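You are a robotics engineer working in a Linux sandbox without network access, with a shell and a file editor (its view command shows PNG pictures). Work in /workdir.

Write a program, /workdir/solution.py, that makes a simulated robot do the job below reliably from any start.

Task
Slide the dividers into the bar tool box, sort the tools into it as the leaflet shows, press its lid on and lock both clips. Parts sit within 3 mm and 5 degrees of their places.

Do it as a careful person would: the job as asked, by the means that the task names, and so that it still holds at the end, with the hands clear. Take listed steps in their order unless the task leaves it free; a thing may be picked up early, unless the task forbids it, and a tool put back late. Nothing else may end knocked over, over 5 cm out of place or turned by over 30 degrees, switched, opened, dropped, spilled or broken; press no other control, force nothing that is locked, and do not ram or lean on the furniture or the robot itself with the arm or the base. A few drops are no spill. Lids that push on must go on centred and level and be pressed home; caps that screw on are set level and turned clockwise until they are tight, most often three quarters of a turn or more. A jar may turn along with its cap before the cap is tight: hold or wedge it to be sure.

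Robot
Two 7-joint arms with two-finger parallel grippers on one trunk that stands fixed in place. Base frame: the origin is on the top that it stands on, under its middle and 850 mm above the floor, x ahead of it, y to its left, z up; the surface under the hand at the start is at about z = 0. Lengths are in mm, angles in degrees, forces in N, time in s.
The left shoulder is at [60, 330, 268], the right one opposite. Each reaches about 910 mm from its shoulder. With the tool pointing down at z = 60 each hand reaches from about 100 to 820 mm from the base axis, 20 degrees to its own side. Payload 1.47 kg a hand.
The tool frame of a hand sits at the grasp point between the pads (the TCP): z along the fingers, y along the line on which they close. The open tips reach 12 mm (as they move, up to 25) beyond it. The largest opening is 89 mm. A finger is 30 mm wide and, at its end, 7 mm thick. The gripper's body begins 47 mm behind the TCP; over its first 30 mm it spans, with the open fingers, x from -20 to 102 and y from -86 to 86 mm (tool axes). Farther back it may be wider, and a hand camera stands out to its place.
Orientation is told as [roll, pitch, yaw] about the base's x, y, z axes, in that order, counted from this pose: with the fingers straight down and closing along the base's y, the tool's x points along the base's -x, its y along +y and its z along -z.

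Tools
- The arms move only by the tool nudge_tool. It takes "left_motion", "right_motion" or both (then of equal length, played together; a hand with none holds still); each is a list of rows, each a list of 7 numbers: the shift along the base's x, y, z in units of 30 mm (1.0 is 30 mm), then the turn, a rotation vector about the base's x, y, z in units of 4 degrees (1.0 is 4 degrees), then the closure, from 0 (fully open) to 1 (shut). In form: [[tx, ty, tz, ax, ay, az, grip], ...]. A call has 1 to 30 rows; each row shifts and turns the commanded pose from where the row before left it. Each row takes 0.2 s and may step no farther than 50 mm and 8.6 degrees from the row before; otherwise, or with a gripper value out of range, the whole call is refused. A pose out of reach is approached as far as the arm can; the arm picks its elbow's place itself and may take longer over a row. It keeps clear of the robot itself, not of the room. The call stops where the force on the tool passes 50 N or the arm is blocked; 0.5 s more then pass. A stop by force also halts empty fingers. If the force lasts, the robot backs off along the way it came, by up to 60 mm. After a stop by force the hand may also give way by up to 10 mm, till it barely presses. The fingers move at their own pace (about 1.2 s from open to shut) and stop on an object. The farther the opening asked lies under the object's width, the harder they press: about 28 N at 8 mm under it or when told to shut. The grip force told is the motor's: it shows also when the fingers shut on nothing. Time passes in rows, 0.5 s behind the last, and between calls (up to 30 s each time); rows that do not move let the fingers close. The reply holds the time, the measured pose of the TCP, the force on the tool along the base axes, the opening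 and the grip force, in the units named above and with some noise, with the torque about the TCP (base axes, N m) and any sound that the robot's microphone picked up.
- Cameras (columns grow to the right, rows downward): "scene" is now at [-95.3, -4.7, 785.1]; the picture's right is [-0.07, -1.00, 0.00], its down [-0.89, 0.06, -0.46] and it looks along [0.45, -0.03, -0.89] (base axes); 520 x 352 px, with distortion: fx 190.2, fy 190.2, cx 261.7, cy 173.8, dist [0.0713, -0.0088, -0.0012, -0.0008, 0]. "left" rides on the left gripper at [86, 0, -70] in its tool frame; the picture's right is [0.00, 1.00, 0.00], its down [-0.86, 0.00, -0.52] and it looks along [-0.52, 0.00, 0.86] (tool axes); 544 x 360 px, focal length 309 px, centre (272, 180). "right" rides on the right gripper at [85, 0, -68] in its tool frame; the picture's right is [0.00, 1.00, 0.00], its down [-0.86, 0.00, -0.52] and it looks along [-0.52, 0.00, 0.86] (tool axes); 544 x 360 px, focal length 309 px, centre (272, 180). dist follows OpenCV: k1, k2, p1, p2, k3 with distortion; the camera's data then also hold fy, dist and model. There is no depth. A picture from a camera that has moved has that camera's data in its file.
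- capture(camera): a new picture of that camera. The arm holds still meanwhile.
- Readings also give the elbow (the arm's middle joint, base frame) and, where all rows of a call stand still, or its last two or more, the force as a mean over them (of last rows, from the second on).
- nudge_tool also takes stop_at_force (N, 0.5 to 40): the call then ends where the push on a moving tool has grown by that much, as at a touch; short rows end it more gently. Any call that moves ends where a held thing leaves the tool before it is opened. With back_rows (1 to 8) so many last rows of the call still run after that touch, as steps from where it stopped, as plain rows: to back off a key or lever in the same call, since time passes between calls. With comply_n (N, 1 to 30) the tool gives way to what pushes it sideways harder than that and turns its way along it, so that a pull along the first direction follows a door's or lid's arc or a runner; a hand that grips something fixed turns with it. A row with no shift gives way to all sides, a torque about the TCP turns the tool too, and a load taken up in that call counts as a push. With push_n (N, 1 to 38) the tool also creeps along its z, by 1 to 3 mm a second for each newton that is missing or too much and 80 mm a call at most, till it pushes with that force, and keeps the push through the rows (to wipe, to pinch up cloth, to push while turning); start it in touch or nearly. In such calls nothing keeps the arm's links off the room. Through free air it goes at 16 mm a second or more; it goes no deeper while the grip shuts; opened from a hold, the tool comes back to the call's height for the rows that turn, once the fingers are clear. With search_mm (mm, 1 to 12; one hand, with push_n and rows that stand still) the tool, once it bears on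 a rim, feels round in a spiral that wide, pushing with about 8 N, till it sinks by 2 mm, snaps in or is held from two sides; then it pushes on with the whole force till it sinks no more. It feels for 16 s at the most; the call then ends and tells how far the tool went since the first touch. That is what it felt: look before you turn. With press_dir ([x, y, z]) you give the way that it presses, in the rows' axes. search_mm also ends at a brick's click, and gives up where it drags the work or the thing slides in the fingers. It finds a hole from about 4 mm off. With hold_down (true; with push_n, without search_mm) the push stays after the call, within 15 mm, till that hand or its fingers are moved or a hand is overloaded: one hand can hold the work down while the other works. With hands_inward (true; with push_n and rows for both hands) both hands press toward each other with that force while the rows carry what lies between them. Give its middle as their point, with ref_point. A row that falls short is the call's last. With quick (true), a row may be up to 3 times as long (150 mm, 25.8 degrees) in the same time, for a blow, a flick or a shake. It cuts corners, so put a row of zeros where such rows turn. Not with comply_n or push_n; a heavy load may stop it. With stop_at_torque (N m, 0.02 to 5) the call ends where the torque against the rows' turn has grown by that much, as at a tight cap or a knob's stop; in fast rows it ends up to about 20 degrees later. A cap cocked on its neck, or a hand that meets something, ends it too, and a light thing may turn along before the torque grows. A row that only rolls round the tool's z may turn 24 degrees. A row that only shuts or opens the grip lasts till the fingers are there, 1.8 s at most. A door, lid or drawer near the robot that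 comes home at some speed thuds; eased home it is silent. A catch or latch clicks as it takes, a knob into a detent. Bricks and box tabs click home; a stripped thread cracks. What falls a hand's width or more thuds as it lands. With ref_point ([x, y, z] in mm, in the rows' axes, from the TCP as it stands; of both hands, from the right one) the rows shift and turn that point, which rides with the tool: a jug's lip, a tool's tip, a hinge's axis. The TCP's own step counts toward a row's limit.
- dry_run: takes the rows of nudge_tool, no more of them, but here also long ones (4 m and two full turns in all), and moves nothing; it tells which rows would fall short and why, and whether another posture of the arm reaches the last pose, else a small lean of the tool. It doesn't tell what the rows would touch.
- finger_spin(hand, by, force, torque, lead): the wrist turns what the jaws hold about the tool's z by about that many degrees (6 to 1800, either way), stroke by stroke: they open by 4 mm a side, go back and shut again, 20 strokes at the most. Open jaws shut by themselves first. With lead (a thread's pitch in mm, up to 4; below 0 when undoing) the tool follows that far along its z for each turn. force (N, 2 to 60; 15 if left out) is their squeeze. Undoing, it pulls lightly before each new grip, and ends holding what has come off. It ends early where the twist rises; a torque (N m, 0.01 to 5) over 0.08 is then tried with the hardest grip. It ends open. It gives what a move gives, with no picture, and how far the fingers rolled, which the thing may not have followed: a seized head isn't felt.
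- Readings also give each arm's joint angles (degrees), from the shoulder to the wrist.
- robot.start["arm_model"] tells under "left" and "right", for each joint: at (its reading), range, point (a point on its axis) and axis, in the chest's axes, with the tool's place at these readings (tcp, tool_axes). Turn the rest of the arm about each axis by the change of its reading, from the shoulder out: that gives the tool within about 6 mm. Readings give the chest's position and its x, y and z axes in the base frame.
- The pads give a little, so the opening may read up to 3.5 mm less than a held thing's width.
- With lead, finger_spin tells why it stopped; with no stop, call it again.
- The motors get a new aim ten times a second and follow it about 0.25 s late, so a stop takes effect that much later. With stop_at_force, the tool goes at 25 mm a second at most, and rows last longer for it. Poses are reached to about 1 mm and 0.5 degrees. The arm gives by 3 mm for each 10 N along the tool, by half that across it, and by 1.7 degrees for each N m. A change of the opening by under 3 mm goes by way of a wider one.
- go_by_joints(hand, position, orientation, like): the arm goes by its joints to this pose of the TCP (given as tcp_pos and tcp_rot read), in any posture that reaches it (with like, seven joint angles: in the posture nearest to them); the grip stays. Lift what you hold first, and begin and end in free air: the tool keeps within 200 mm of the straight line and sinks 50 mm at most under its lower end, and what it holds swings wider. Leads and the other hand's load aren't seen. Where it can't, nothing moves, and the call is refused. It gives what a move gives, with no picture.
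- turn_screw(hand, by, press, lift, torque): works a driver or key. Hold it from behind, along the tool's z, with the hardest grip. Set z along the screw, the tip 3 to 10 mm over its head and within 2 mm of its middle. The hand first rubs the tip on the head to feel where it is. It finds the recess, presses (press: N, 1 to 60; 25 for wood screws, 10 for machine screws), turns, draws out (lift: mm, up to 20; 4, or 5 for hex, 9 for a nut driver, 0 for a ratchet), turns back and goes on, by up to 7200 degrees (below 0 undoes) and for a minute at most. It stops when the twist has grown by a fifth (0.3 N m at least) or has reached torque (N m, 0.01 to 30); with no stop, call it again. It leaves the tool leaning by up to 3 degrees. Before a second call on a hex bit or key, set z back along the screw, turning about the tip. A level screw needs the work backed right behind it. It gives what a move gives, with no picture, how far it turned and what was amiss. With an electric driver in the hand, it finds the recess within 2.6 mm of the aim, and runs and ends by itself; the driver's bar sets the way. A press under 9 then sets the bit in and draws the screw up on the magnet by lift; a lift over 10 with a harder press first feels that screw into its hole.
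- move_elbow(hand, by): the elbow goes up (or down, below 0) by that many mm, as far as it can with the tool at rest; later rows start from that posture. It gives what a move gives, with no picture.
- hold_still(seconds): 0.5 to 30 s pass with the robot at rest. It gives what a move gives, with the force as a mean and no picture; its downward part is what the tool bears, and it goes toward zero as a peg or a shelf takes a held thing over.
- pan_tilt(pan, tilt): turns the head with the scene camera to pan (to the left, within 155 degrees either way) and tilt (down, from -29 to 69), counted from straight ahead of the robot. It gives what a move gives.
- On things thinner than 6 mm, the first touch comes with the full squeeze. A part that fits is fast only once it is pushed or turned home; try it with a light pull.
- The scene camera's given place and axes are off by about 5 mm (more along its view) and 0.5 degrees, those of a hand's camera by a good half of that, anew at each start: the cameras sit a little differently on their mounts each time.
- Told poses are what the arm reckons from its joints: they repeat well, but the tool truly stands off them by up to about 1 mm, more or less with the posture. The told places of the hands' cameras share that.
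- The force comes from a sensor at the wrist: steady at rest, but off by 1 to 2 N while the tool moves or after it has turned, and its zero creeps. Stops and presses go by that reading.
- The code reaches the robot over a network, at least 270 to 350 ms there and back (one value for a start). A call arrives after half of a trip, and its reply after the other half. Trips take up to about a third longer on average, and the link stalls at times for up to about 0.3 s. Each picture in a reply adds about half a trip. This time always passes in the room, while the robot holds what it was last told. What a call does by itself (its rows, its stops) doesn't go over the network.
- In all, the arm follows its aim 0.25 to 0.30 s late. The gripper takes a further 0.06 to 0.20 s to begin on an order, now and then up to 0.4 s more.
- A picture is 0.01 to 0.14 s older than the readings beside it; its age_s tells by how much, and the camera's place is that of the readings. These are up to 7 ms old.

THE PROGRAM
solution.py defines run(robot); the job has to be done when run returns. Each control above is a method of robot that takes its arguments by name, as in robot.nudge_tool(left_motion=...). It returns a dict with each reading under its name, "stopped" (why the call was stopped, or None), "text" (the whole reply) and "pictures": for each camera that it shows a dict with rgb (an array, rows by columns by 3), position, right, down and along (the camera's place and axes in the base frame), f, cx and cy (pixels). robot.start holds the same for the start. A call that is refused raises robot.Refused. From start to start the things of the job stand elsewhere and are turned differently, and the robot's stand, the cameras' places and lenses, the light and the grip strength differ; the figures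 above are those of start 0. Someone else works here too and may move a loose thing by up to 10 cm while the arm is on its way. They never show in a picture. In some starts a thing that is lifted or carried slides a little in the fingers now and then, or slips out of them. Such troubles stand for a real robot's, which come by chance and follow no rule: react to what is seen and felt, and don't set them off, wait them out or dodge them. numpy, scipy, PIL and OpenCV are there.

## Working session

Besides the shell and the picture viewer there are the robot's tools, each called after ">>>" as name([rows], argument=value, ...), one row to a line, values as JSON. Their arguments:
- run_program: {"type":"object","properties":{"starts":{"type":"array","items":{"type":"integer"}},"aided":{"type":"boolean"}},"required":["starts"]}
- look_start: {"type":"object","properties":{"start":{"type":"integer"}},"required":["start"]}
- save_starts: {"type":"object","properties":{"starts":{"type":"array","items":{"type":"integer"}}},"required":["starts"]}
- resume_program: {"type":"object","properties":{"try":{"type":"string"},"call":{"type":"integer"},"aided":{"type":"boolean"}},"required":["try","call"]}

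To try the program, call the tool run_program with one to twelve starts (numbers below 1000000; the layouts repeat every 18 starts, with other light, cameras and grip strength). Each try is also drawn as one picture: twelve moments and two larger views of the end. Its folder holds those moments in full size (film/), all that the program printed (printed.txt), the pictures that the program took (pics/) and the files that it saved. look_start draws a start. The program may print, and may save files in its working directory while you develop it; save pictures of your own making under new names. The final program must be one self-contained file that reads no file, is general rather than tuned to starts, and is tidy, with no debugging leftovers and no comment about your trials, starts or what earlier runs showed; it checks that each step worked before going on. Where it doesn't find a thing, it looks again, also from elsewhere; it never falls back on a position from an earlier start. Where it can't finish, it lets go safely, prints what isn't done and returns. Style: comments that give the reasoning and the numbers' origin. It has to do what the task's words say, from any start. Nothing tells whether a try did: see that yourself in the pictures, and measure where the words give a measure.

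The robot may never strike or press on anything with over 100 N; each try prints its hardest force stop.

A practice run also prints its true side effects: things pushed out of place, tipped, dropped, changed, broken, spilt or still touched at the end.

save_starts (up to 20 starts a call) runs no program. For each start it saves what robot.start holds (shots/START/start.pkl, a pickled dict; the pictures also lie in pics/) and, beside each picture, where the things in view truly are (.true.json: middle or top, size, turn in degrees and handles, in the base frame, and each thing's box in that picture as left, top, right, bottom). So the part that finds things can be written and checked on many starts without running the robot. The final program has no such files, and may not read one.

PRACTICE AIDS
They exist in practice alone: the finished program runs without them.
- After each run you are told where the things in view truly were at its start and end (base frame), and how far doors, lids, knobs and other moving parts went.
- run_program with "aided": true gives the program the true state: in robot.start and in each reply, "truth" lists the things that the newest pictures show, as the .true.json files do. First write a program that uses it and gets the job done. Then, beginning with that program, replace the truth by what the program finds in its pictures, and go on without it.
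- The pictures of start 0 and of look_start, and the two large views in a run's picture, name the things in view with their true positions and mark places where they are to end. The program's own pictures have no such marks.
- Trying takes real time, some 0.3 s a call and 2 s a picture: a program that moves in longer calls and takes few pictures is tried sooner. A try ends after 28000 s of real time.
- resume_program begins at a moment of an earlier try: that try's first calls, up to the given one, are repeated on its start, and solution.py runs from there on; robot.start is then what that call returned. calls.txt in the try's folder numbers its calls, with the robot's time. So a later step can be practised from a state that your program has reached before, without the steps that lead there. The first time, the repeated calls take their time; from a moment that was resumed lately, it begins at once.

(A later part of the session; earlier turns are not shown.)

```bash
cd /workdir; ls; ls dev; cat dev/p0_head.py dev/p1_arm.py
```

```text
dev
pics
runs
shots
solution.py
start0
a1.py
base0.py
cal1.pkl
cal1.py
cal2.pkl
cal2.py
cal3.py
dbg.py
e1.py
e2.py
e3.py
e4.py
kin0.py
mont.py
p0_head.py
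p1_arm.py
t1.py
t2.py
truth18.pkl
viz.py
x0.py
x1.py
x2.py
x3.py
x4.py
x5.py
x6.py
x7.py
x8.py
x9.py
"""Pack the bar tool box as its leaflet shows, press the lid on and lock both clips.

Lengths are in mm, angles in degrees, forces in N.  A pose is a 4 x 4 matrix.  The box's own
frame has its origin on the table under the box's middle, x along the long side and y toward
the back, that is away from the label, as in the leaflet's view from above.
"""
import itertools

import cv2
import numpy as np
from scipy.ndimage import gaussian_filter1d
from scipy.optimize import least_squares
from scipy.spatial.transform import Rotation


class Trouble(Exception):
    """A step has not worked; the text says what was seen or felt."""


class Lost(Trouble):
    """The thing that was carried is no longer between the fingers."""


class NoWay(Trouble):
    """The arm cannot get to a pose with room to spare; it has not moved."""


# ---------------------------------------------------------------------------------------------
# Poses
# ---------------------------------------------------------------------------------------------

UP = np.array([0.0, 0.0, 1.0])
FINGERS_DOWN = np.diag([-1.0, 1.0, -1.0])       # the tool's axes at roll = pitch = yaw = 0


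def rot(axis, angle):
    """Turn about x, y or z (axis 0, 1, 2); an array of angles gives an array of matrices."""
    angle = np.radians(np.asarray(angle, float))
    i, j = (axis + 1) % 3, (axis + 2) % 3
    out = np.zeros(angle.shape + (3, 3))
    out[..., axis, axis] = 1
    out[..., i, i] = out[..., j, j] = np.cos(angle)
    out[..., j, i] = np.sin(angle)
    out[..., i, j] = -np.sin(angle)
    return out


def pose(at=(0, 0, 0), axes=None, roll=0.0, pitch=0.0, yaw=0.0):
    out = np.eye(4)
    out[:3, :3] = rot(2, yaw) @ rot(1, pitch) @ rot(0, roll) if axes is None else axes
    out[:3, 3] = at
    return out


def tool_pose(at, yaw=0.0, pitch=0.0, roll=0.0):
    return pose(at, rot(2, yaw) @ rot(1, pitch) @ rot(0, roll) @ FINGERS_DOWN)


def inverse(frame):
    return pose(-frame[:3, 3] @ frame[:3, :3], frame[:3, :3].T)


def apply(frame, points):
    return np.asarray(points, float) @ frame[:3, :3].T + frame[:3, 3]


def shifted(frame, by):
    return pose(frame[:3, 3] + by, frame[:3, :3])


def raised(frame, by):
    return shifted(frame, UP * by)


def at_height(frame, z):
    return raised(frame, z - frame[2, 3])


def turn_of(vector):
    return Rotation.from_rotvec(vector, degrees=True).as_matrix()


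def difference(start, end):
    """The shift and the rotation vector, in base axes, that lead from one pose to another."""
    turn = Rotation.from_matrix(end[:3, :3] @ start[:3, :3].T)
    return end[:3, 3] - start[:3, 3], turn.as_rotvec(degrees=True)


def heading(vector):
    return float(np.degrees(np.arctan2(vector[1], vector[0])))


def angle_between(a, b):
    return float(np.degrees(np.arccos(np.clip(np.dot(a, b), -1, 1))))


def wrap(angle, period=360.0):
    return (angle + period / 2) % period - period / 2


def length(vectors):
    return np.linalg.norm(vectors, axis=-1)


def unit(vectors):
    return vectors / np.maximum(length(vectors), 1e-9)[..., None]


# ---------------------------------------------------------------------------------------------
# The room, as far as the arms have to keep clear of it
# ---------------------------------------------------------------------------------------------

def block(x, y, top, half_x=0.0, half_y=0.0, radius=0.0, yaw=0.0, foot=-100.0):
    """An upright block with rounded corners; with a radius alone it is a cylinder."""
    return [x, y, np.cos(np.radians(yaw)), np.sin(np.radians(yaw)), half_x, half_y, radius,
            foot, top]


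def blocks_in(frame, parts):
    """Blocks (x, y, top, half_x, half_y) that are given in the frame of an upright thing."""
    return [block(*apply(frame, part[:3]), *part[3:], yaw=heading(frame[:, 0])) for part in parts]


class Room:
    """Named groups of blocks above the table."""

    def __init__(self):
        # The robot's own camera mast: a round foot, a plate and a pole that leans backward.
        pole = [block(-0.13 * (z - 100), 0, z + 45, radius=26, foot=z - 45)
                for z in range(140, 800, 90)]
        self.groups = {'mast': [block(0, 0, 90, radius=48), block(-19, 0, 108, 91, 25, foot=85),
                                block(-95, 0, 860, radius=70, foot=720)] + pole}

    def gaps(self, balls, ignore=(), extra=()):
        """Distance from each ball (x, y, z, radius) to the nearest block."""
        rows = [b for name, group in self.groups.items() if name not in ignore for b in group]
        x, y, cos, sin, half_x, half_y, radius, foot, top = np.array(rows + list(extra)).T
        dx, dy, z = balls[..., :1] - x, balls[..., 1:2] - y, balls[..., 2:3]
        along, across = abs(dx * cos + dy * sin) - half_x, abs(dy * cos - dx * sin) - half_y
        side = (np.hypot(np.maximum(along, 0), np.maximum(across, 0))
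                + np.minimum(np.maximum(along, across), 0) - radius)
        over = np.maximum(z - top, foot - z)
        gap = (np.hypot(np.maximum(side, 0), np.maximum(over, 0))
               + np.minimum(np.maximum(side, over), 0))
        return gap.min(-1) - balls[..., 3]


# ---------------------------------------------------------------------------------------------
# The arms
# ---------------------------------------------------------------------------------------------

WIDEST = 89.0
# The links with all joints at zero, worked out from robot.start["arm_model"].
UPPER_ARM = np.array([52.5, 0.0, 293.05])
FOREARM = np.array([-77.5, 0.0, 342.55])
WRIST_TO_TCP = np.array([-76.0, 0.0, 246.9])
TOOL_ON_FLANGE = np.diag([-1.0, -1.0, 1.0])
ELBOW, WRIST = 2, 7                             # rows of Arm.links()
PARKED = np.array([-50.0, -38, 0, 120, 0, 98, 0])       # folded to its own side, hand 410 high


def tip_reach(width):
    """How far the tips stand beyond the TCP: the fingers swing on links 54.7 long."""
    return np.sqrt(54.7 ** 2 - (width / 2 - 9) ** 2) - 29.3


def hand_balls(width):
    """The hand as balls in the tool's frame, measured in pictures from the other hand."""
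    tip, half = tip_reach(width), width / 2
    side = [(x, half + 3.5, tip - up, 3.5) for x in (-12, 0, 12) for up in (3.5, 14, 25, 36)]
    side += [(x, half + 8, tip - up, 5.5) for x in (-4, 4) for up in (15, 24, 33)]
    side += [(x, half + out, tip - up, 7) for x in (-8, 8)
             for out, up in ((10, 45), (18, 54), (27, 62))]
    side += [(0, 46 + 0.72 * half, -43 - 0.45 * half, 9), (0, 38 + 0.86 * half, tip - 66, 8)]
    side += [(0, y, z, r) for z, r in ((-67, 21), (-90, 27), (-118, 34)) for y in (10, 53 - r)]
    middle = [(-39, 0, -88, 19), (-39, 0, -108, 19),            # the box on the hand's back
              (88, 0, -72, 21), (62, 0, -92, 10),               # the camera and its stalk
              (0, 0, -160, 42), (0, 0, -200, 44)]
    return np.array(side + [(x, -y, z, r) for x, y, z, r in side] + middle, float)


def place_balls(frames, balls):
    """Balls given in a frame, in base axes; frames may be an array of poses."""
    middle = balls[:, :3] @ np.swapaxes(frames[..., :3, :3], -1, -2) + frames[..., None, :3, 3]
    return np.concatenate([middle, np.broadcast_to(balls[:, 3:], middle.shape[:-1] + (1,))], -1)


def ball_gap(some, others):
    apart = length(some[..., :, None, :3] - others[..., None, :, :3])
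    return (apart - some[..., :, None, 3] - others[..., None, :, 3]).min((-1, -2))


class Arm:
    """One arm: its readings, its postures and its moves."""

    def __init__(self, robot, name, room):
        self.robot, self.name, self.room = robot, name, room
        model = robot.start['arm_model'][name]
        self.side = 1 if name == 'left' else -1
        self.shoulder = np.add(model['point'][0], robot.start['chest position'])
        self.limits = np.array(model['range']).T
        # The left arm counts its four rolling joints the other way round.
        self.signs = np.array([-self.side, 1] * 3 + [-self.side])
        self.other = None
        self.closure = 0.0
        self.heard = ''             # sounds since this was last cleared
        self.load = None            # what the hand carries, as balls in the tool's frame
        self.read(robot.start)
        self.aim = self.pose        # the commanded pose, from which the next rows count

    def read(self, reply):
        roll, pitch, yaw = reply[self.name + '_tcp_rot']
        self.pose = tool_pose(reply[self.name + '_tcp_pos'], yaw, pitch, roll)
        self.joints = np.array(reply[self.name + '_joint angles'], float)
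        self.width = reply[self.name + '_width']
        self.force = np.array(reply[self.name + '_ft_force'], float)
        self.torque = np.array(reply[self.name + '_wrist_torque'], float)

    def take(self, reply):
        self.read(reply)
        self.other.read(reply)
        self.heard += ' '.join(line for line in reply['text'].split('\n') if 'heard' in line)
        return reply

    # Kinematics

    def links(self, joints):
        """The arm as balls from the upper arm to the wrist, and the tool's pose."""
        q = np.asarray(joints) * self.signs
        upper = rot(2, q[..., 0]) @ rot(1, q[..., 1]) @ rot(2, q[..., 2])
        fore = upper @ rot(1, q[..., 3])
        last = fore @ rot(2, q[..., 4]) @ rot(1, q[..., 5])
        elbow = self.shoulder + upper @ UPPER_ARM
        wrist = elbow + fore @ FOREARM
        middles = [self.shoulder + upper @ (UP * z) for z in (100, 200)] + [elbow]
        middles += [elbow + fore @ np.array([-77.5, 0, z]) for z in (60, 130, 200, 270)]
        middles += [wrist, wrist + last @ np.array([-70.0, 0, 10])]
        radii = np.array([70, 65, 85, 65, 55, 55, 60, 65, 52.0])[:, None]
        middles = np.stack(middles, -2)
        balls = np.concatenate([middles, np.broadcast_to(radii, middles.shape[:-1] + (1,))], -1)
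        tool = np.tile(np.eye(4), q.shape[:-1] + (1, 1))
        tool[..., :3, :3] = last @ rot(2, q[..., 6]) @ TOOL_ON_FLANGE
        tool[..., :3, 3] = wrist + last @ WRIST_TO_TCP
        return balls, tool

    def postures(self, goal):
        """All postures that reach a pose, solved in closed form for each angle of joint 7."""
        q7 = np.arange(-172.0, 173, 2)
        last = goal[:3, :3] @ TOOL_ON_FLANGE @ rot(2, -q7)
        span = goal[:3, 3] - last @ WRIST_TO_TCP - self.shoulder
        a, b = length(UPPER_ARM), length(FOREARM)
        found = []
        with np.errstate(invalid='ignore', divide='ignore'):
            q4 = np.degrees(np.arccos(((span ** 2).sum(1) - a * a - b * b) / (2 * a * b))
                            + np.arctan2(*UPPER_ARM[::2]) - np.arctan2(*FOREARM[::2]))
            in_fore = rot(1, -q4) @ UPPER_ARM + FOREARM
            in_last = np.einsum('nji,nj->ni', last, span)
            first = np.degrees(np.arcsin(-in_last[:, 1] / in_fore[:, 0]))
            for q5, sign in itertools.product((first, wrap(180 - first)), (1, -1)):
                q6 = np.degrees(np.arctan2(in_fore[:, 0] * np.cos(np.radians(q5)), in_fore[:, 2])
                                - np.arctan2(in_last[:, 0], in_last[:, 2]))
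                upper = last @ rot(1, -q6) @ rot(2, -q5) @ rot(1, -q4)
                q1 = np.degrees(np.arctan2(sign * upper[:, 1, 2], sign * upper[:, 0, 2]))
                q2 = sign * np.degrees(np.arccos(np.clip(upper[:, 2, 2], -1, 1)))
                q3 = np.degrees(np.arctan2(sign * upper[:, 2, 1], -sign * upper[:, 2, 0]))
                found.append(np.stack([q1, q2, q3, q4, q5, wrap(q6), q7], 1))
        found = np.vstack(found) * self.signs
        # Upper arm and forearm are never rolled over: getting there would swing the hand widely.
        return found[(self.margin(found) > 2) & (abs(found[:, 2]) < 100) & (abs(found[:, 4]) < 125)]

    def margin(self, joints):
        return np.minimum(joints - self.limits[0], self.limits[1] - joints).min(-1)

    def body(self, joints=None):
        balls, tool = self.links(self.joints if joints is None else joints)
        return np.vstack([balls, place_balls(tool, hand_balls(self.width))])

    def columns(self):
        return [block(*arm.shoulder[:2], top, radius=radius, foot=foot)
                for arm in (self, self.other)
                for foot, top, radius in ((0, 12, 64), (0, 170, 50), (170, 330, 75))]

    def link_gap(self, balls):
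        """Least distance of the links to the room, the table and the two arms' columns."""
        outer = balls[..., ELBOW + 3:, :]
        return np.minimum.reduce([self.room.gaps(balls[..., :ELBOW + 3, :]).min(-1),
                                  self.room.gaps(outer, extra=self.columns()).min(-1),
                                  (balls[..., 2] - balls[..., 3]).min(-1)])

    def hand_gap(self, frames, width, ignore=(), load=None):
        """Least distance of the hand, and of its load, to the room."""
        balls = hand_balls(width) if load is None else np.vstack([hand_balls(width), load])
        balls = place_balls(frames, balls)
        return np.minimum(self.room.gaps(balls, ignore, self.columns()),
                          balls[..., 2] - balls[..., 3] + 6).min(-1)

    def plan(self, path, other_joints=PARKED):
        """(cost, posture at path[0]) from which the arm best follows a path of nearby poses."""
        other = self.other.body(other_joints)
        first = joints = self.postures(path[0])
        if not len(first):
            return np.inf, None
        first = joints = first[np.argsort(self.strain(first))[:90:3]]
        worst = np.zeros(len(first))
        for index, goal in enumerate(path):
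            if index:
                options = self.postures(goal)
                if not len(options):
                    return np.inf, None
                steps = length(joints[:, None] - options)
                joints = options[steps.argmin(1)]
                worst = np.where(steps.min(1) > 90, np.inf, worst)
            balls = self.links(joints)[0]
            apart = np.minimum(ball_gap(balls, other),
                               ball_gap(place_balls(goal, hand_balls(self.width)), other))
            gap = np.minimum(self.link_gap(balls), apart - 10)
            cost = self.strain(joints) + np.maximum(50 - gap, 0) / 12
            worst = np.maximum(worst, np.where(gap < 8, np.inf, cost))
        return worst.min(), first[worst.argmin()]

    def strain(self, joints):
        """Small with the elbow on top, the joints far from their stops and the arm bent."""
        return ((joints[..., 2] / 60) ** 2 + (joints[..., 4] / 80) ** 2
                + (joints[..., 6] / 250) ** 2 + (np.maximum(25 - self.margin(joints), 0) / 10) ** 2
                + (np.maximum(60 - joints[..., 3], 0) / 15) ** 2)

    def way_gap(self, start, end):
        """Room to spare while the joints run evenly from one posture to another."""
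        count = int(abs(end - start).max() / 4) + 3
        balls, tools = self.links(np.linspace(start, end, count))
        hand = place_balls(tools, hand_balls(self.width)[::3])
        gap = np.minimum.reduce([
            self.link_gap(balls), self.hand_gap(tools, self.width, load=self.load),
            ball_gap(np.concatenate([balls, hand], 1), self.other.body()),
            ball_gap(hand, balls[:, :ELBOW + 1])])
        # Ends that are themselves near something must not rule the way out.
        share = np.linspace(0, 1, count)
        wanted = np.minimum(25, np.minimum(gap[0] - 4 + 40 * share, gap[-1] - 4 + 40 * share[::-1]))
        return (gap - wanted).min()

    def outward(self, point):
        """The yaw that puts the camera on the side away from the shoulder: joint 7 is then 0."""
        return heading(np.asarray(point)[:2] - self.shoulder[:2]) + 180

    def ways(self, joints):
        """Clear chains of postures that end in this one, the most direct first."""
        if self.way_gap(self.joints, joints) >= 0:
            yield [joints]
        ends = [self.pose, self.links(joints)[1]]
        stops = []
        for rise, share in itertools.product((60, 150), (0.5, 0.0, 1.0)):
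            like = self.joints + share * (joints - self.joints)
            stop = at_height(self.links(like)[1], max(e[2, 3] for e in ends) + rise)
            options = self.postures(stop)
            if len(options):
                stops.append(options[length(options - like).argmin()])
        for swing, q7 in itertools.product((35, 0, 60, -40), (self.joints[6], joints[6])):
            stops.append(np.array([swing, -35, 0, 122, 0, 93, q7]))     # folded, hand 360 high
        from_here = [s for s in stops if self.way_gap(self.joints, s) >= 0]
        to_there = [s for s in stops if self.way_gap(s, joints) >= 0]
        pairs = list(itertools.product(from_here, to_there))
        yield from ([a, joints] for a, b in pairs if a is b)
        yield from ([a, b, joints] for a, b in pairs if a is not b and self.way_gap(a, b) >= 0)

    # Moves

    def travel(self, goal, joints=None):
        """Go through free air by the joints."""
        if joints is None:
            cost, joints = self.plan([goal])
            if not np.isfinite(cost):
                raise NoWay(f'the {self.name} arm does not reach {goal[:3, 3].round()}')
        for _ in range(3):
            began = self.joints
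            for chain in itertools.islice(self.ways(joints), 6):
                try:
                    for stop in chain:
                        self.swing(stop, goal if stop is joints else self.links(stop)[1])
                    return
                except self.robot.Refused:
                    if abs(self.joints - began).max() > 1:
                        break
            else:
                break
        raise NoWay(f'the {self.name} arm finds no clear way to {goal[:3, 3].round()}')

    def swing(self, joints, goal):
        """One even run of the joints, halved while it bulges more than go_by_joints allows."""
        track = self.links(np.linspace(self.joints, joints, 11))[1]
        points = track[:, :3, 3]
        bulge = length(points - np.linspace(points[0], points[-1], 11)).max()
        if bulge > 150 or points[:, 2].min() < min(points[0, 2], points[-1, 2]) - 35:
            self.swing((self.joints + joints) / 2, track[5])
        angles = Rotation.from_matrix(goal[:3, :3] @ FINGERS_DOWN).as_euler('xyz', degrees=True)
        reply = self.take(self.robot.go_by_joints(
            hand=self.name, position=goal[:3, 3].tolist(), orientation=angles.tolist(),
            like=joints.tolist()))
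        self.aim = goal
        if self.was_stopped(reply):
            raise Trouble(f'the {self.name} arm was stopped: {reply["stopped"]}')

    def was_stopped(self, reply):
        if reply['stopped']:
            self.aim = self.pose
        return bool(reply['stopped'])

    def rows(self, path, step):
        """Rows along a path of poses, each at most `step` mm and 8 degrees long."""
        rows = []
        for start, end in zip(path, path[1:]):
            shift, turn = difference(start, end)
            count = int(max(length(shift) / step, length(turn) / min(8, step))) + 1
            rows += [(shift / count / 30).tolist() + (turn / count / 4).tolist()
                     + [self.closure]] * count
        return rows

    def send(self, rows, **options):
        return self.take(self.robot.nudge_tool(**{self.name + '_motion': rows}, **options))

    def move(self, *path, step=30.0, **options):
        """Go along straight lines.  Returns False if a stop ended the move."""
        rows = self.rows((self.aim,) + path, step)
        self.aim = path[-1]
        for first in range(0, len(rows), 30):
            if self.was_stopped(self.send(rows[first:first + 30], **options)):
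                return False
        return True

    def steer(self, goal, step=30.0, **options):
        """Like move, but makes up for the present offset between the aim and the true pose."""
        shift, turn = difference(self.pose, goal)
        aim = pose(self.aim[:3, 3] + shift, turn_of(turn) @ self.aim[:3, :3])
        return self.move(aim, step=step, **options)

    def can_follow(self, *path):
        """Ask the robot whether its own body or its joints would hold it back on this path."""
        reply = self.robot.dry_run(**{self.name + '_motion': self.rows((self.aim,) + path, 45)[:30]})
        return f'{self.name} hand would fall short' not in reply

    def grip(self, width):
        self.closure = float(np.clip(1 - width / WIDEST, 0, 1))
        self.send([[0.0] * 6 + [self.closure]])

    def rest(self, seconds=0.5):
        self.take(self.robot.hold_still(seconds=seconds))

    def park(self):
        if abs(self.joints - PARKED).max() > 10:
            self.travel(self.links(PARKED)[1], PARKED)
```

```bash
cd /workdir; cat dev/a1.py dev/dbg.py
```

```text
FLOOR, RIM, CARRY = 4.0, 86.0, 120.0
HALF_TURN = pose(yaw=180)

def pinch(at, width, yaw=0.0, pitch=0.0, inset=0.0):
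    return tool_pose(at, yaw, pitch) @ pose([0, 0, inset - tip_reach(width)])

class Thing:
    spins = (0, 180); squeeze = 0; round = False; placed = False; ignore = (); slack = 6
    def __init__(s, name, frame): s.name, s.pose = name, frame
    def corners(s): return np.array(list(itertools.product((-1, 1), repeat=3))) * s.half
    def balls(s):
        r = min(max(min(s.half), 6), 27); ax = [np.linspace(r - h, h - r, int(np.ceil((h - r) / 20)) + 1) if h > r else [0] for h in s.half]
        return np.array([(*p, r) for p in itertools.product(*ax)])
    def blocks(s):
        top = apply(s.pose, s.corners())[:, 2].max()
        if s.round: return [block(*s.pose[:2, 3], top, radius=s.half[0])]
        return [block(*s.pose[:2, 3], top, *s.half[:2], yaw=heading(s.pose[:, 0]))]
    def places(s, place, grasp): return [place, place @ HALF_TURN]
    def put(s, job, arm, tool, P):
        arm.steer(tool(at_height(P, RIM + 10 + s.half[2])))
        arm.steer(tool(raised(P, -3)), step=5, stop_at_force=3)
    def after(s, job, arm, place): pass

class Divider(Thing):
    width, opening = 3, 18
    def __init__(s, name, frame, size): super().__init__(name, frame); s.half = np.array([size / 2, 1.5, 27.5])
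    def grasps(s): return [(abs(p) / 15 + (z > 8), pinch([x, 0, z], 3, 0, p)) for z in (7.5, 15) for p in (0, 20, -20) for x in ((23, -23) if s.half[0] == 64 else (0,))]
    def put(s, job, arm, tool, P):
        e = -1 if P[:2, 0].sum() > 0 else 1
        c = np.array([e * s.half[0], 0, -27.5]); tilt = 3 * e * (s.half[0] > 100)
        at = lambda off, z, t=0: tool(P @ pose(c + [e * off, 0, z - FLOOR], pitch=t) @ pose(-c))
        z = 79 if tilt else 70
        arm.steer(at(-3, 96, tilt))
        if not arm.steer(at(-3, z, tilt), step=5, stop_at_force=3): raise Trouble('rim')
        arm.steer(at(1.2, z, tilt), step=2)
        arm.move(at(1.2, z), at(.4, 50), at(.2, FLOOR - 4), step=5, stop_at_force=6)

class Charger(Thing):
    half = np.array([20, 12, 29.]); width, opening = 24, 44
    def grasps(s): return [(abs(p) / 15, pinch([0, 0, 3], 24, 0, p, 7)) for p in (0, 15, -15, 30, -30)]
    def places(s, place, grasp): return [P for P in (place, place @ HALF_TURN) if (P @ grasp)[0, 2] < .01]

class Roll(Thing):
    half = np.array([29, 29, 20.]); width, opening = 16.7, 28; spins = range(0, 360, 20); round = True; slack = 5
    def grasps(s): return [(0, pinch([20.7, 0, 4], 17, y)) for y in (90, -90)]
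    def places(s, place, grasp): return [shifted(place, [-7, 0, 0])]
    def after(s, job, arm, place):
        arm.grip(0); f = lambda du, z: pose(apply(job.box @ place, [du, 0, z + tip_reach(5)]), arm.aim[:3, :3])
        arm.steer(f(-6, 45))
        if not arm.steer(f(-6, 12), step=5, stop_at_force=3): raise Trouble('hole')
        arm.grip(10); arm.steer(f(0.5, 12), step=2); arm.grip(3); arm.move(raised(arm.aim, 90))

class Cup(Thing):
    half = np.array([26.3, 26.3, 24.]); width, opening, squeeze = 51.5, 72, 45; spins = range(0, 360, 20); round = True; slack = 10
    def grasps(s): return [(abs(p) / 15, pinch([0, 0, 20], 52, 0, p, 8)) for p in (0, 15, -15, 30, -30)]

class Whisk(Thing):
    half = np.array([27, 27, 52.5]); width, opening = 53.2, 76; spins = range(0, 360, 20); round = True; slack = 4
    def grasps(s): return [(abs(abs(p) - 60) / 20, pinch([0, 0, 36], 54, 0, p, 5)) for p in (60, -60, 45, -45)]
    def places(s, place, grasp):
        return [pose([78, -77.5, FLOOR], roll=12) @ pose([0, 52.5, 27], roll=-90) @ pose(yaw=90 * np.sign(grasp[0, 2]))]
    def put(s, job, arm, tool, P):
        arm.steer(tool(shifted(P, [0, 3, 92])))
        arm.steer(tool(shifted(P, [0, 3, 25])), step=5, stop_at_force=3)
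        arm.steer(tool(raised(P, -3)), step=5, stop_at_force=3)
    def after(s, job, arm, place):
        arm.closure = 1 - 44 / 89
        g = min((job.box @ pinch([81, -25, 44], 44, y) for y in (90, -90)), key=lambda g: length(difference(g, arm.aim)[1]))
        arm.move(raised(g, 70)); arm.steer(raised(g, 20)); arm.steer(g, step=2, stop_at_force=5); arm.move(raised(arm.aim, 90))

class Straws(Thing):
    half = np.array([100, 10, 9.]); width, opening = 19.8, 27; slack = 4; ignore = ('white straws', 'black straws', 'lid')
    def grasps(s): return [(p / 20, pinch([84 - p / 3, 0, -6 + 15 * np.sin(np.radians(p))], 20, 0, p) @ pose(yaw=y)) for p in (0, 20) for y in (0, 180)]
    def places(s, place, grasp):
        al, slide = (28.5, 5) if 'white' in s.name else (19.5, 1)
        return [place @ pose(yaw=y) @ pose([slide - 100, .7, -9] if y == 0 else [slide - 100, -.7, -9], pitch=-al) @ pose([100, 0, 9]) for y in (0, 180)]
    def put(s, job, arm, tool, P):
        dv = -4 if 'white' in s.name else 0
        arm.steer(tool(shifted(P, [0, dv, 92])))
        arm.steer(tool(shifted(P, [0, dv, 5])), step=5, stop_at_force=2) and arm.steer(tool(raised(P, 4)), step=2) and arm.move(raised(arm.aim, -8), step=2, stop_at_force=1.5)

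class Lid(Thing):
    half = np.array([127, 97, 18.]); width, opening = 14, 40; slack = 16
    def grasps(s): return [(0, pinch([0, 0, 2], 14))]
    def blocks(s): return blocks_in(s.pose, [(0, 0, -5, 127, 97), (0, 0, 18, 48, 7)])
    def put(s, job, arm, tool, P):
        arm.steer(tool(raised(P, 18))); arm.steer(tool(raised(P, -8)), step=3, stop_at_force=15)

class Job:
    def __init__(s, robot):
        s.robot = robot; s.room = Room(); s.arms = L, R = Arm(robot, 'left', s.room), Arm(robot, 'right', s.room); L.other, R.other = R, L
    def set_box(s, frame):
        s.box = frame; s.room.groups['box'] = blocks_in(frame, [(0, 0, 87, 127, 97), (0, 0, 60, 154, 45), (0, 0, 74, 135, 52)])
    def hover(s, tool, thing, hold):
        return raised(tool, CARRY - apply(tool @ hold, thing.corners())[:, 2].min())
    def best(s, arm, thing, hold, tools, width, ignore):
        if not tools: return np.inf, None, None
        paths = np.array([np.linspace(s.hover(t, thing, hold), t, 4) for t in tools]); gaps = arm.hand_gap(paths, width, ignore).min(1)
        out = (np.inf, None, None)
        for i in np.argsort(-gaps):
            c = max(45 - gaps[i], 0) / 12
            if gaps[i] < 2 or c >= out[0]: break
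            cost, q = arm.plan(paths[i][[0, -1]])
            if cost + c < out[0]: out = (cost + c, i, q)
        return out
    def choose(s, thing, place, arms):
        out = (np.inf,)
        for pen, grasp in thing.grasps():
            for arm in arms:
                if pen >= out[0]: continue
                hold = inverse(grasp); picks = [thing.pose @ pose(yaw=y) @ grasp for y in thing.spins]; P = thing.places(place, grasp)
                c2, j, _ = s.best(arm, thing, hold, [s.box @ p @ grasp for p in P], thing.width, ('box', thing.name))
                if pen + c2 >= out[0]: continue
                c1, i, q = s.best(arm, thing, hold, picks, thing.opening, (thing.name,) + thing.ignore)
                if pen + c1 + c2 < out[0]: out = (pen + c1 + c2, arm, hold, thing.spins[i], q, P[j], (pen, c1, c2))
        if len(out) == 1: raise NoWay('no grasp for ' + thing.name)
        print('CHOOSE', thing.name, out[1].name, np.round(out[-1], 1), out[4].round())
        return out[1:-1]
    def transfer(s, thing, place):
        for k in range(4):
            arm, hold, spin, q, P = s.choose(thing, place, s.arms); arm.other.park()
            pick = lambda: thing.pose @ pose(yaw=spin) @ inverse(hold)
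            if arm.width < 60: arm.grip(70)
            g = pick(); arm.travel(s.hover(g, thing, hold), q)
            s.see(thing, arm)
            if length(difference(g, pick())[0]) > 6: print('MOVED at hover', thing.name, difference(g, pick())); continue
            g = pick(); arm.closure = 1 - thing.opening / 89; arm.steer(raised(g, 42)); s.see(thing, arm)
            if length(difference(g, pick())[0]) > 4: print('MOVED low', thing.name, difference(g, pick())); arm.move(s.hover(g, thing, hold)); continue
            arm.steer(g, step=5, stop_at_force=4); arm.grip(thing.squeeze)
            if abs(arm.width - thing.width) > 2.5: raise Trouble(f'missed {thing.name}')
            break
        hold = inverse(arm.pose) @ thing.pose @ pose(yaw=spin); hold[1, 3] = round(inverse(g)[1, :3] @ thing.pose[:3, 3] + inverse(g)[1, 3], 1)
        SPY.watch = (thing, arm, hold)
        del s.room.groups[thing.name]; arm.load = place_balls(hold, thing.balls()); s.shot(arm, 'grip', thing)
        arm.move(raised(arm.aim, 14), step=7); arm.move(s.hover(arm.aim, thing, hold)); s.shot(arm, 'lifted', thing)
        tool = lambda P: s.box @ P @ inverse(hold)
        def held():
            if abs(arm.width - thing.width) > 2.4: raise Lost(thing.name)
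        held(); h = s.hover(tool(P), thing, hold); arm.travel(h, arm.plan([h, tool(P)])[1]); held()
        s.see_box(arm, 'over', thing)
        thing.put(s, arm, tool, P); held(); print('PUT', thing.name, 'off', difference(tool(P), arm.pose)[0]); s.shot(arm, 'down', thing)
        SPY.watch = None; arm.grip(thing.width + thing.slack); arm.load = None; arm.move(at_height(arm.aim, max(150, arm.aim[2, 3] + 50)))
        thing.after(s, arm, place); s.inspect(arm, thing)
    def look(s, arm, target, dist, tilt=0, az=0, spins=range(0, 360, 30)):
        out = []
        for y in spins:
            C = pose(target, rot(2, az) @ rot(1, -tilt) @ rot(2, y - az) @ np.diag([1, -1, -1.])) @ pose([0, 0, -dist])
            t = np.radians(31.13); M = pose([86, 0, -70], np.array([[0, 1, 0], [-np.cos(t), 0, -np.sin(t)], [-np.sin(t), 0, np.cos(t)]]).T)
            g = C @ inverse(M)
            if arm.hand_gap(g, 89) > 25:
                c, q = arm.plan([g])
                if np.isfinite(c): out.append((c + abs(q - arm.joints).max() / 100, q, g))
        if not out: raise NoWay('look')
        c, q, g = min(out, key=lambda p: p[0]); arm.travel(g, q)
    def inspect(s, arm, thing):
        arm.grip(89); y = heading(s.box[:, 0]); s.look(arm, apply(s.box, [0, 0, 50]), 270, spins=(y, y + 180)); s.see_box(arm, 'inspect', thing)
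    def clip(s, end):
        E = s.box @ pose(yaw=end); out = (np.inf,)
        for arm in s.arms:
            for y in (0, 180):
                g = E @ pinch([-25, 0, 99], 14, y); c0, q0 = arm.other.plan([raised(g, 60), g])
                if not np.isfinite(c0): continue
                Q = arm.other.postures(g); q1 = Q[length(Q - q0).argmin()]
                for p, side, flip in itertools.product((40, 30, 20), (0, 25, -25), (0, 180)):
                    w = 56 if side == 0 else 0
                    f = lambda u, z, p=p, side=side, flip=flip, w=w: E @ pose([u, -np.sign(side) * 30, z], roll=side) @ tool_pose([0, 0, 0], 0, p) @ pose([-15, 0, -tip_reach(w)], yaw=flip)
                    path = np.array([f(160, 135), f(160, 40), f(131, 90)]); gap = arm.hand_gap(path, w, ('box',)).min()
                    c = c0 + (40 - p) / 15 + abs(side) / 15 + max(45 - gap, 0) / 10
                    if gap < 5 or c > out[0]: continue
                    c1, q = arm.plan(path, q1)
                    if c + c1 < out[0]: out = (c + c1, arm, g, q0, f, q, w, (p, side, flip, gap, c0, c1))
        if len(out) == 1: raise NoWay('clip')
        _, arm, g, q0, f, q, w, info = out; H = arm.other; print('CLIP', end, arm.name, np.round(info, 1))
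        if DRY: return
        arm.park(); H.grip(36); H.travel(raised(g, 60), q0); H.steer(raised(g, 25)); H.steer(g, step=5, stop_at_force=5); H.grip(0); H.move(raised(H.aim, -6), step=2)
        try:
            arm.grip(w); arm.travel(f(160, 135), q); arm.steer(f(160, 38)); arm.steer(f(147.5, 38), step=5); s.shot(arm, 'clip', None); arm.heard = ''
            P = [(147.5, 48)] + [(130.5 + 23.3 * np.sin(np.radians(a)), 70 + 23.3 * np.cos(np.radians(a))) for a in (125, 105, 85, 65, 45)] + [(140, 89.5), (128, 89)]
            arm.move(*[f(*p) for p in P], step=4, stop_at_force=18); print('CLIPHEARD', arm.heard); arm.move(f(145, 95), step=5); s.shot(arm, 'clipped', None); arm.move(f(160, 135)); arm.park()
        finally:
            H.move(raised(H.aim, 6), step=2); H.grip(36); H.move(raised(H.aim, 60))
        s.inspect(H, None)
    def steps(s):
        T = s.things
        return [(T['long divider'], pose([0, 41.5, 31.5])), (T['cross divider0'], pose([-40.5, -25, 31.5], yaw=90)), (T['cross divider1'], pose([40.5, -25, 31.5], yaw=90)),
                (T['short divider'], pose([-81, -25, 31.5])), (T['spare charger'], pose([-81, 8.25, 33])), (T['sticker roll'], pose([-81, -58.25, 24]))] + \
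               [(T[f'small measuring cup{i}'], pose([0, -25, 28 + 14 * i])) for i in range(3)] + \
               [(T['cased whisk'], pose([81, -25, 31], roll=-90)), (T['white straws'], pose([0, 79.3, 13])), (T['black straws'], pose([0, 58.7, 13])), (T['lid'], pose([0, 0, 97]))]
    # truth
    def know(s, truth):
        T = s.things = {}; lf = None
        for t in sorted(truth, key=lambda t: t['centre'][1]):
            n = t['name']; F = pose(t['centre'], yaw=t.get('yaw', 0)); k = n
            if n in ('cross divider', 'small measuring cup'): k = n + str(sum(x.startswith(n) for x in T))
            if 'divider' in n: F[2, 3] = 33.6; T[k] = Divider(k, F, t['size'][0])
            elif n == 'straw bundle': k = 'black straws' if 'white straws' in T else 'white straws'; T[k] = Straws(k, F)
            elif n == 'tool box lid': k = 'lid'; T[k] = Lid(k, F)
            elif n == 'bar tool box': s.set_box(at_height(F, 0)); continue
            elif n == 'tool box leaflet': lf = t['centre']; continue
            elif n in ('spare charger', 'sticker roll', 'small measuring cup', 'cased whisk'): T[k] = dict(sp=Charger, st=Roll, sm=Cup, ca=Whisk)[n[:2]](k, F)
            else: continue
            T[k].true = n; s.room.groups[k] = T[k].blocks()
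        x, y = T['long divider'].pose[:2, 3]; lx, ly = lf[:2] if lf else (x + 290, y - 400)
        s.room.groups['back'] = [block(x + 271, y + 117, 309, radius=100), block(x + 170, y + 155, 280, radius=30), block(x + 395, y - 25, 290, radius=90), block(x + 290, y - 40, 260, radius=25)] + [block(lx - 96 + .51 * z + 100, ly, z + 30, 100, 210) for z in range(0, 260, 30)]
    def shot(s, arm, tag, thing):
        o = s.robot.capture(camera=arm.name); p = dict(o['pictures'][arm.name]); rgb = p.pop('rgb')
        SHOTS.append(dict(p, png=cv2.imencode('.png', rgb)[1], tag=tag, hand=arm.name, pose=arm.pose, w=arm.width, q=arm.joints, truth=o['truth'], thing=thing and thing.name, call=SPY.n))
        return o['truth']
    def see(s, thing, arm):
        others = [t.pose[:3, 3] for t in s.things.values() if t is not thing and t.true == thing.true] + [apply(s.box, [0, -25, 40]), apply(s.box, [0, 79, 13]), apply(s.box, [-40, -25, 32])]
        for get in (lambda: s.shot(arm, 'see', thing), lambda: s.robot.capture(camera='scene')['truth'], lambda: arm.park() or s.robot.capture(camera='scene')['truth']):
            C = [t for t in get() if t['name'] == thing.true and length(np.array(others) - t['centre']).min() > 20]
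            if C: break
        else: raise Trouble('not seen ' + thing.name)
        t = min(C, key=lambda t: length(thing.pose[:3, 3] - t['centre']))
        if t['tilt'] > 10: raise Trouble(f'tilted {t}')
        thing.pose = pose(t['centre'], yaw=0 if thing.round else t['yaw']) if not thing.round else pose(t['centre'], thing.pose[:3, :3]); s.room.groups[thing.name] = thing.blocks()
    def see_box(s, arm, tag, thing):
        T = s.shot(arm, tag, thing)
        for t in T:
            if t['name'] == 'bar tool box':
                F = pose([*t['centre'][:2], 0], yaw=t['yaw'])
                if length(F[:3, 3] - s.box[:3, 3]) > 3: print('BOXMOVED', tag, F[:3, 3] - s.box[:3, 3])
                s.set_box(F)
        if tag == 'inspect': print('RESULT', [(t['name'], apply(inverse(s.box), t['centre']).round().tolist(), t.get('tilt'), t.get('now')) for t in T if (t['name'] == thing.true if thing else 'clip' in t['name'])])

SHOTS = []; DRY = False
def finish(): pickle.dump(SHOTS, open('shots.pkl', 'wb'))
def run(robot):
    job = Job(robot); T = {}
    for a in job.arms: a.park()
    for t in robot.start['truth'] + robot.capture(camera='scene')['truth']: T[t['name'], tuple(t['centre'])] = t
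    print('START', [(t['name'], t['centre'], t.get('yaw')) for t in T.values() if 'leaf' in t['name'] or 'tray' in t['name'] or 'pitch' in t['name']]); pickle.dump(list(T.values()), open('truth.pkl', 'wb'))
    job.know(T.values()); job.inspect(job.arms[0], None)
    for thing, place in job.steps():
        try: job.transfer(thing, place)
        except Trouble as e:
            print('TROUBLE', thing.name, repr(e)); SPY.watch = None
            for a in job.arms:
                if abs(a.joints - PARKED).max() > 10:
                    a.grip(a.width + 6); a.load = None; a.move(at_height(a.aim, 220)); job.shot(a, 'trouble', thing); a.park()
            print('NOW', [(t['centre'], t['yaw'], t['tilt']) for t in robot.capture(camera='scene')['truth'] if t['name'] == thing.true])
    for end in (0, 180):
        try: job.clip(end)
        except Trouble as e: print('TROUBLE clip', repr(e))

# ---- development wrapper
import sys, time, pickle, traceback
class Spy:
    def __init__(s, robot):
        s._r = robot; s.start = robot.start; s.Refused = robot.Refused; s.truth = {}; s.n = 0; s.watch = None
        s.log = open('log.txt', 'w'); s.note(robot.start)
    def note(s, o):
        s.now = o.get('truth') or getattr(s, 'now', [])
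    def __getattr__(s, name):
        f = getattr(s._r, name)
        def call(**k):
            try: o = f(**k)
            except s.Refused as e:
                print('   REFUSED', name, e, k if name == 'go_by_joints' else '', file=s.log, flush=True); raise
            s.n += 1; s.note(o)
            h = k.get('hand') or ('left' if 'left_motion' in k else 'right' if 'right_motion' in k else getattr(s, 'h', 'left')); s.h = h
            extra = [l for l in o['text'].split('\n') if not l.startswith(('time_s', 'left_', 'right_', 'chest', 'head', 'taken', 'left joints allow', 'right joints allow'))]
            opt = {a: b for a, b in k.items() if a not in ('hand', 'left_motion', 'right_motion', 'position', 'orientation', 'like')}
            t = f'   #{s.n} {name[:5]} {h[0]} {opt or ""}'
            if h + '_motion' in k: t += ' d=' + str((np.sum(k[h + '_motion'], 0)[:3] * 30).round(1).tolist())
            if 'time_s' in o: t += f" t={o['time_s']} {o[h+'_tcp_pos']} {o[h+'_tcp_rot']} F{o[h+'_ft_force']} T{o[h+'_wrist_torque']} w={o[h+'_width']}/{o[h+'_finger_force']}"
            if name == 'go_by_joints': t += ' q' + str(np.round(o[h + '_joint angles']).astype(int).tolist())
            if s.watch:
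                th, arm, hold = s.watch; P = arm.pose
                if 'time_s' in o: r = o[arm.name + '_tcp_rot']; P = tool_pose(o[arm.name + '_tcp_pos'], *r[::-1])
                C = [(apply(inverse(P), x['centre']) - hold[:3, 3], x) for x in s.now if x['name'] == th.true]
                if C: d, x = min(C, key=lambda c: length(c[0])); t += f" INHAND{d.round().astype(int).tolist()} tilt {x['tilt']}/{angle_between((P @ hold)[:3, 2], UP):.0f}"
            extra = [l.replace('the force on the tool changed by as much as was asked', 'FORCE').split('; the commanded')[0] for l in extra]
            print(t.replace(', ', ','), *extra, file=s.log, flush=True)
            return o
        return call
_run = run
def run(robot):
    np.set_printoptions(precision=1, suppress=True, linewidth=200)
    spy = Spy(robot); out = sys.stdout; sys.stdout = spy.log; t0 = time.time()
    globals()['SPY'] = spy
    try: _run(spy)
    except Exception:
        traceback.print_exc(file=spy.log); print('CRASH', traceback.format_exc()[-300:], file=out)
    finally:
        if 'finish' in globals(): finish()
        print('real', round(time.time() - t0), 'cpu', round(time.process_time())); spy.log.flush(); sys.stdout = out
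```

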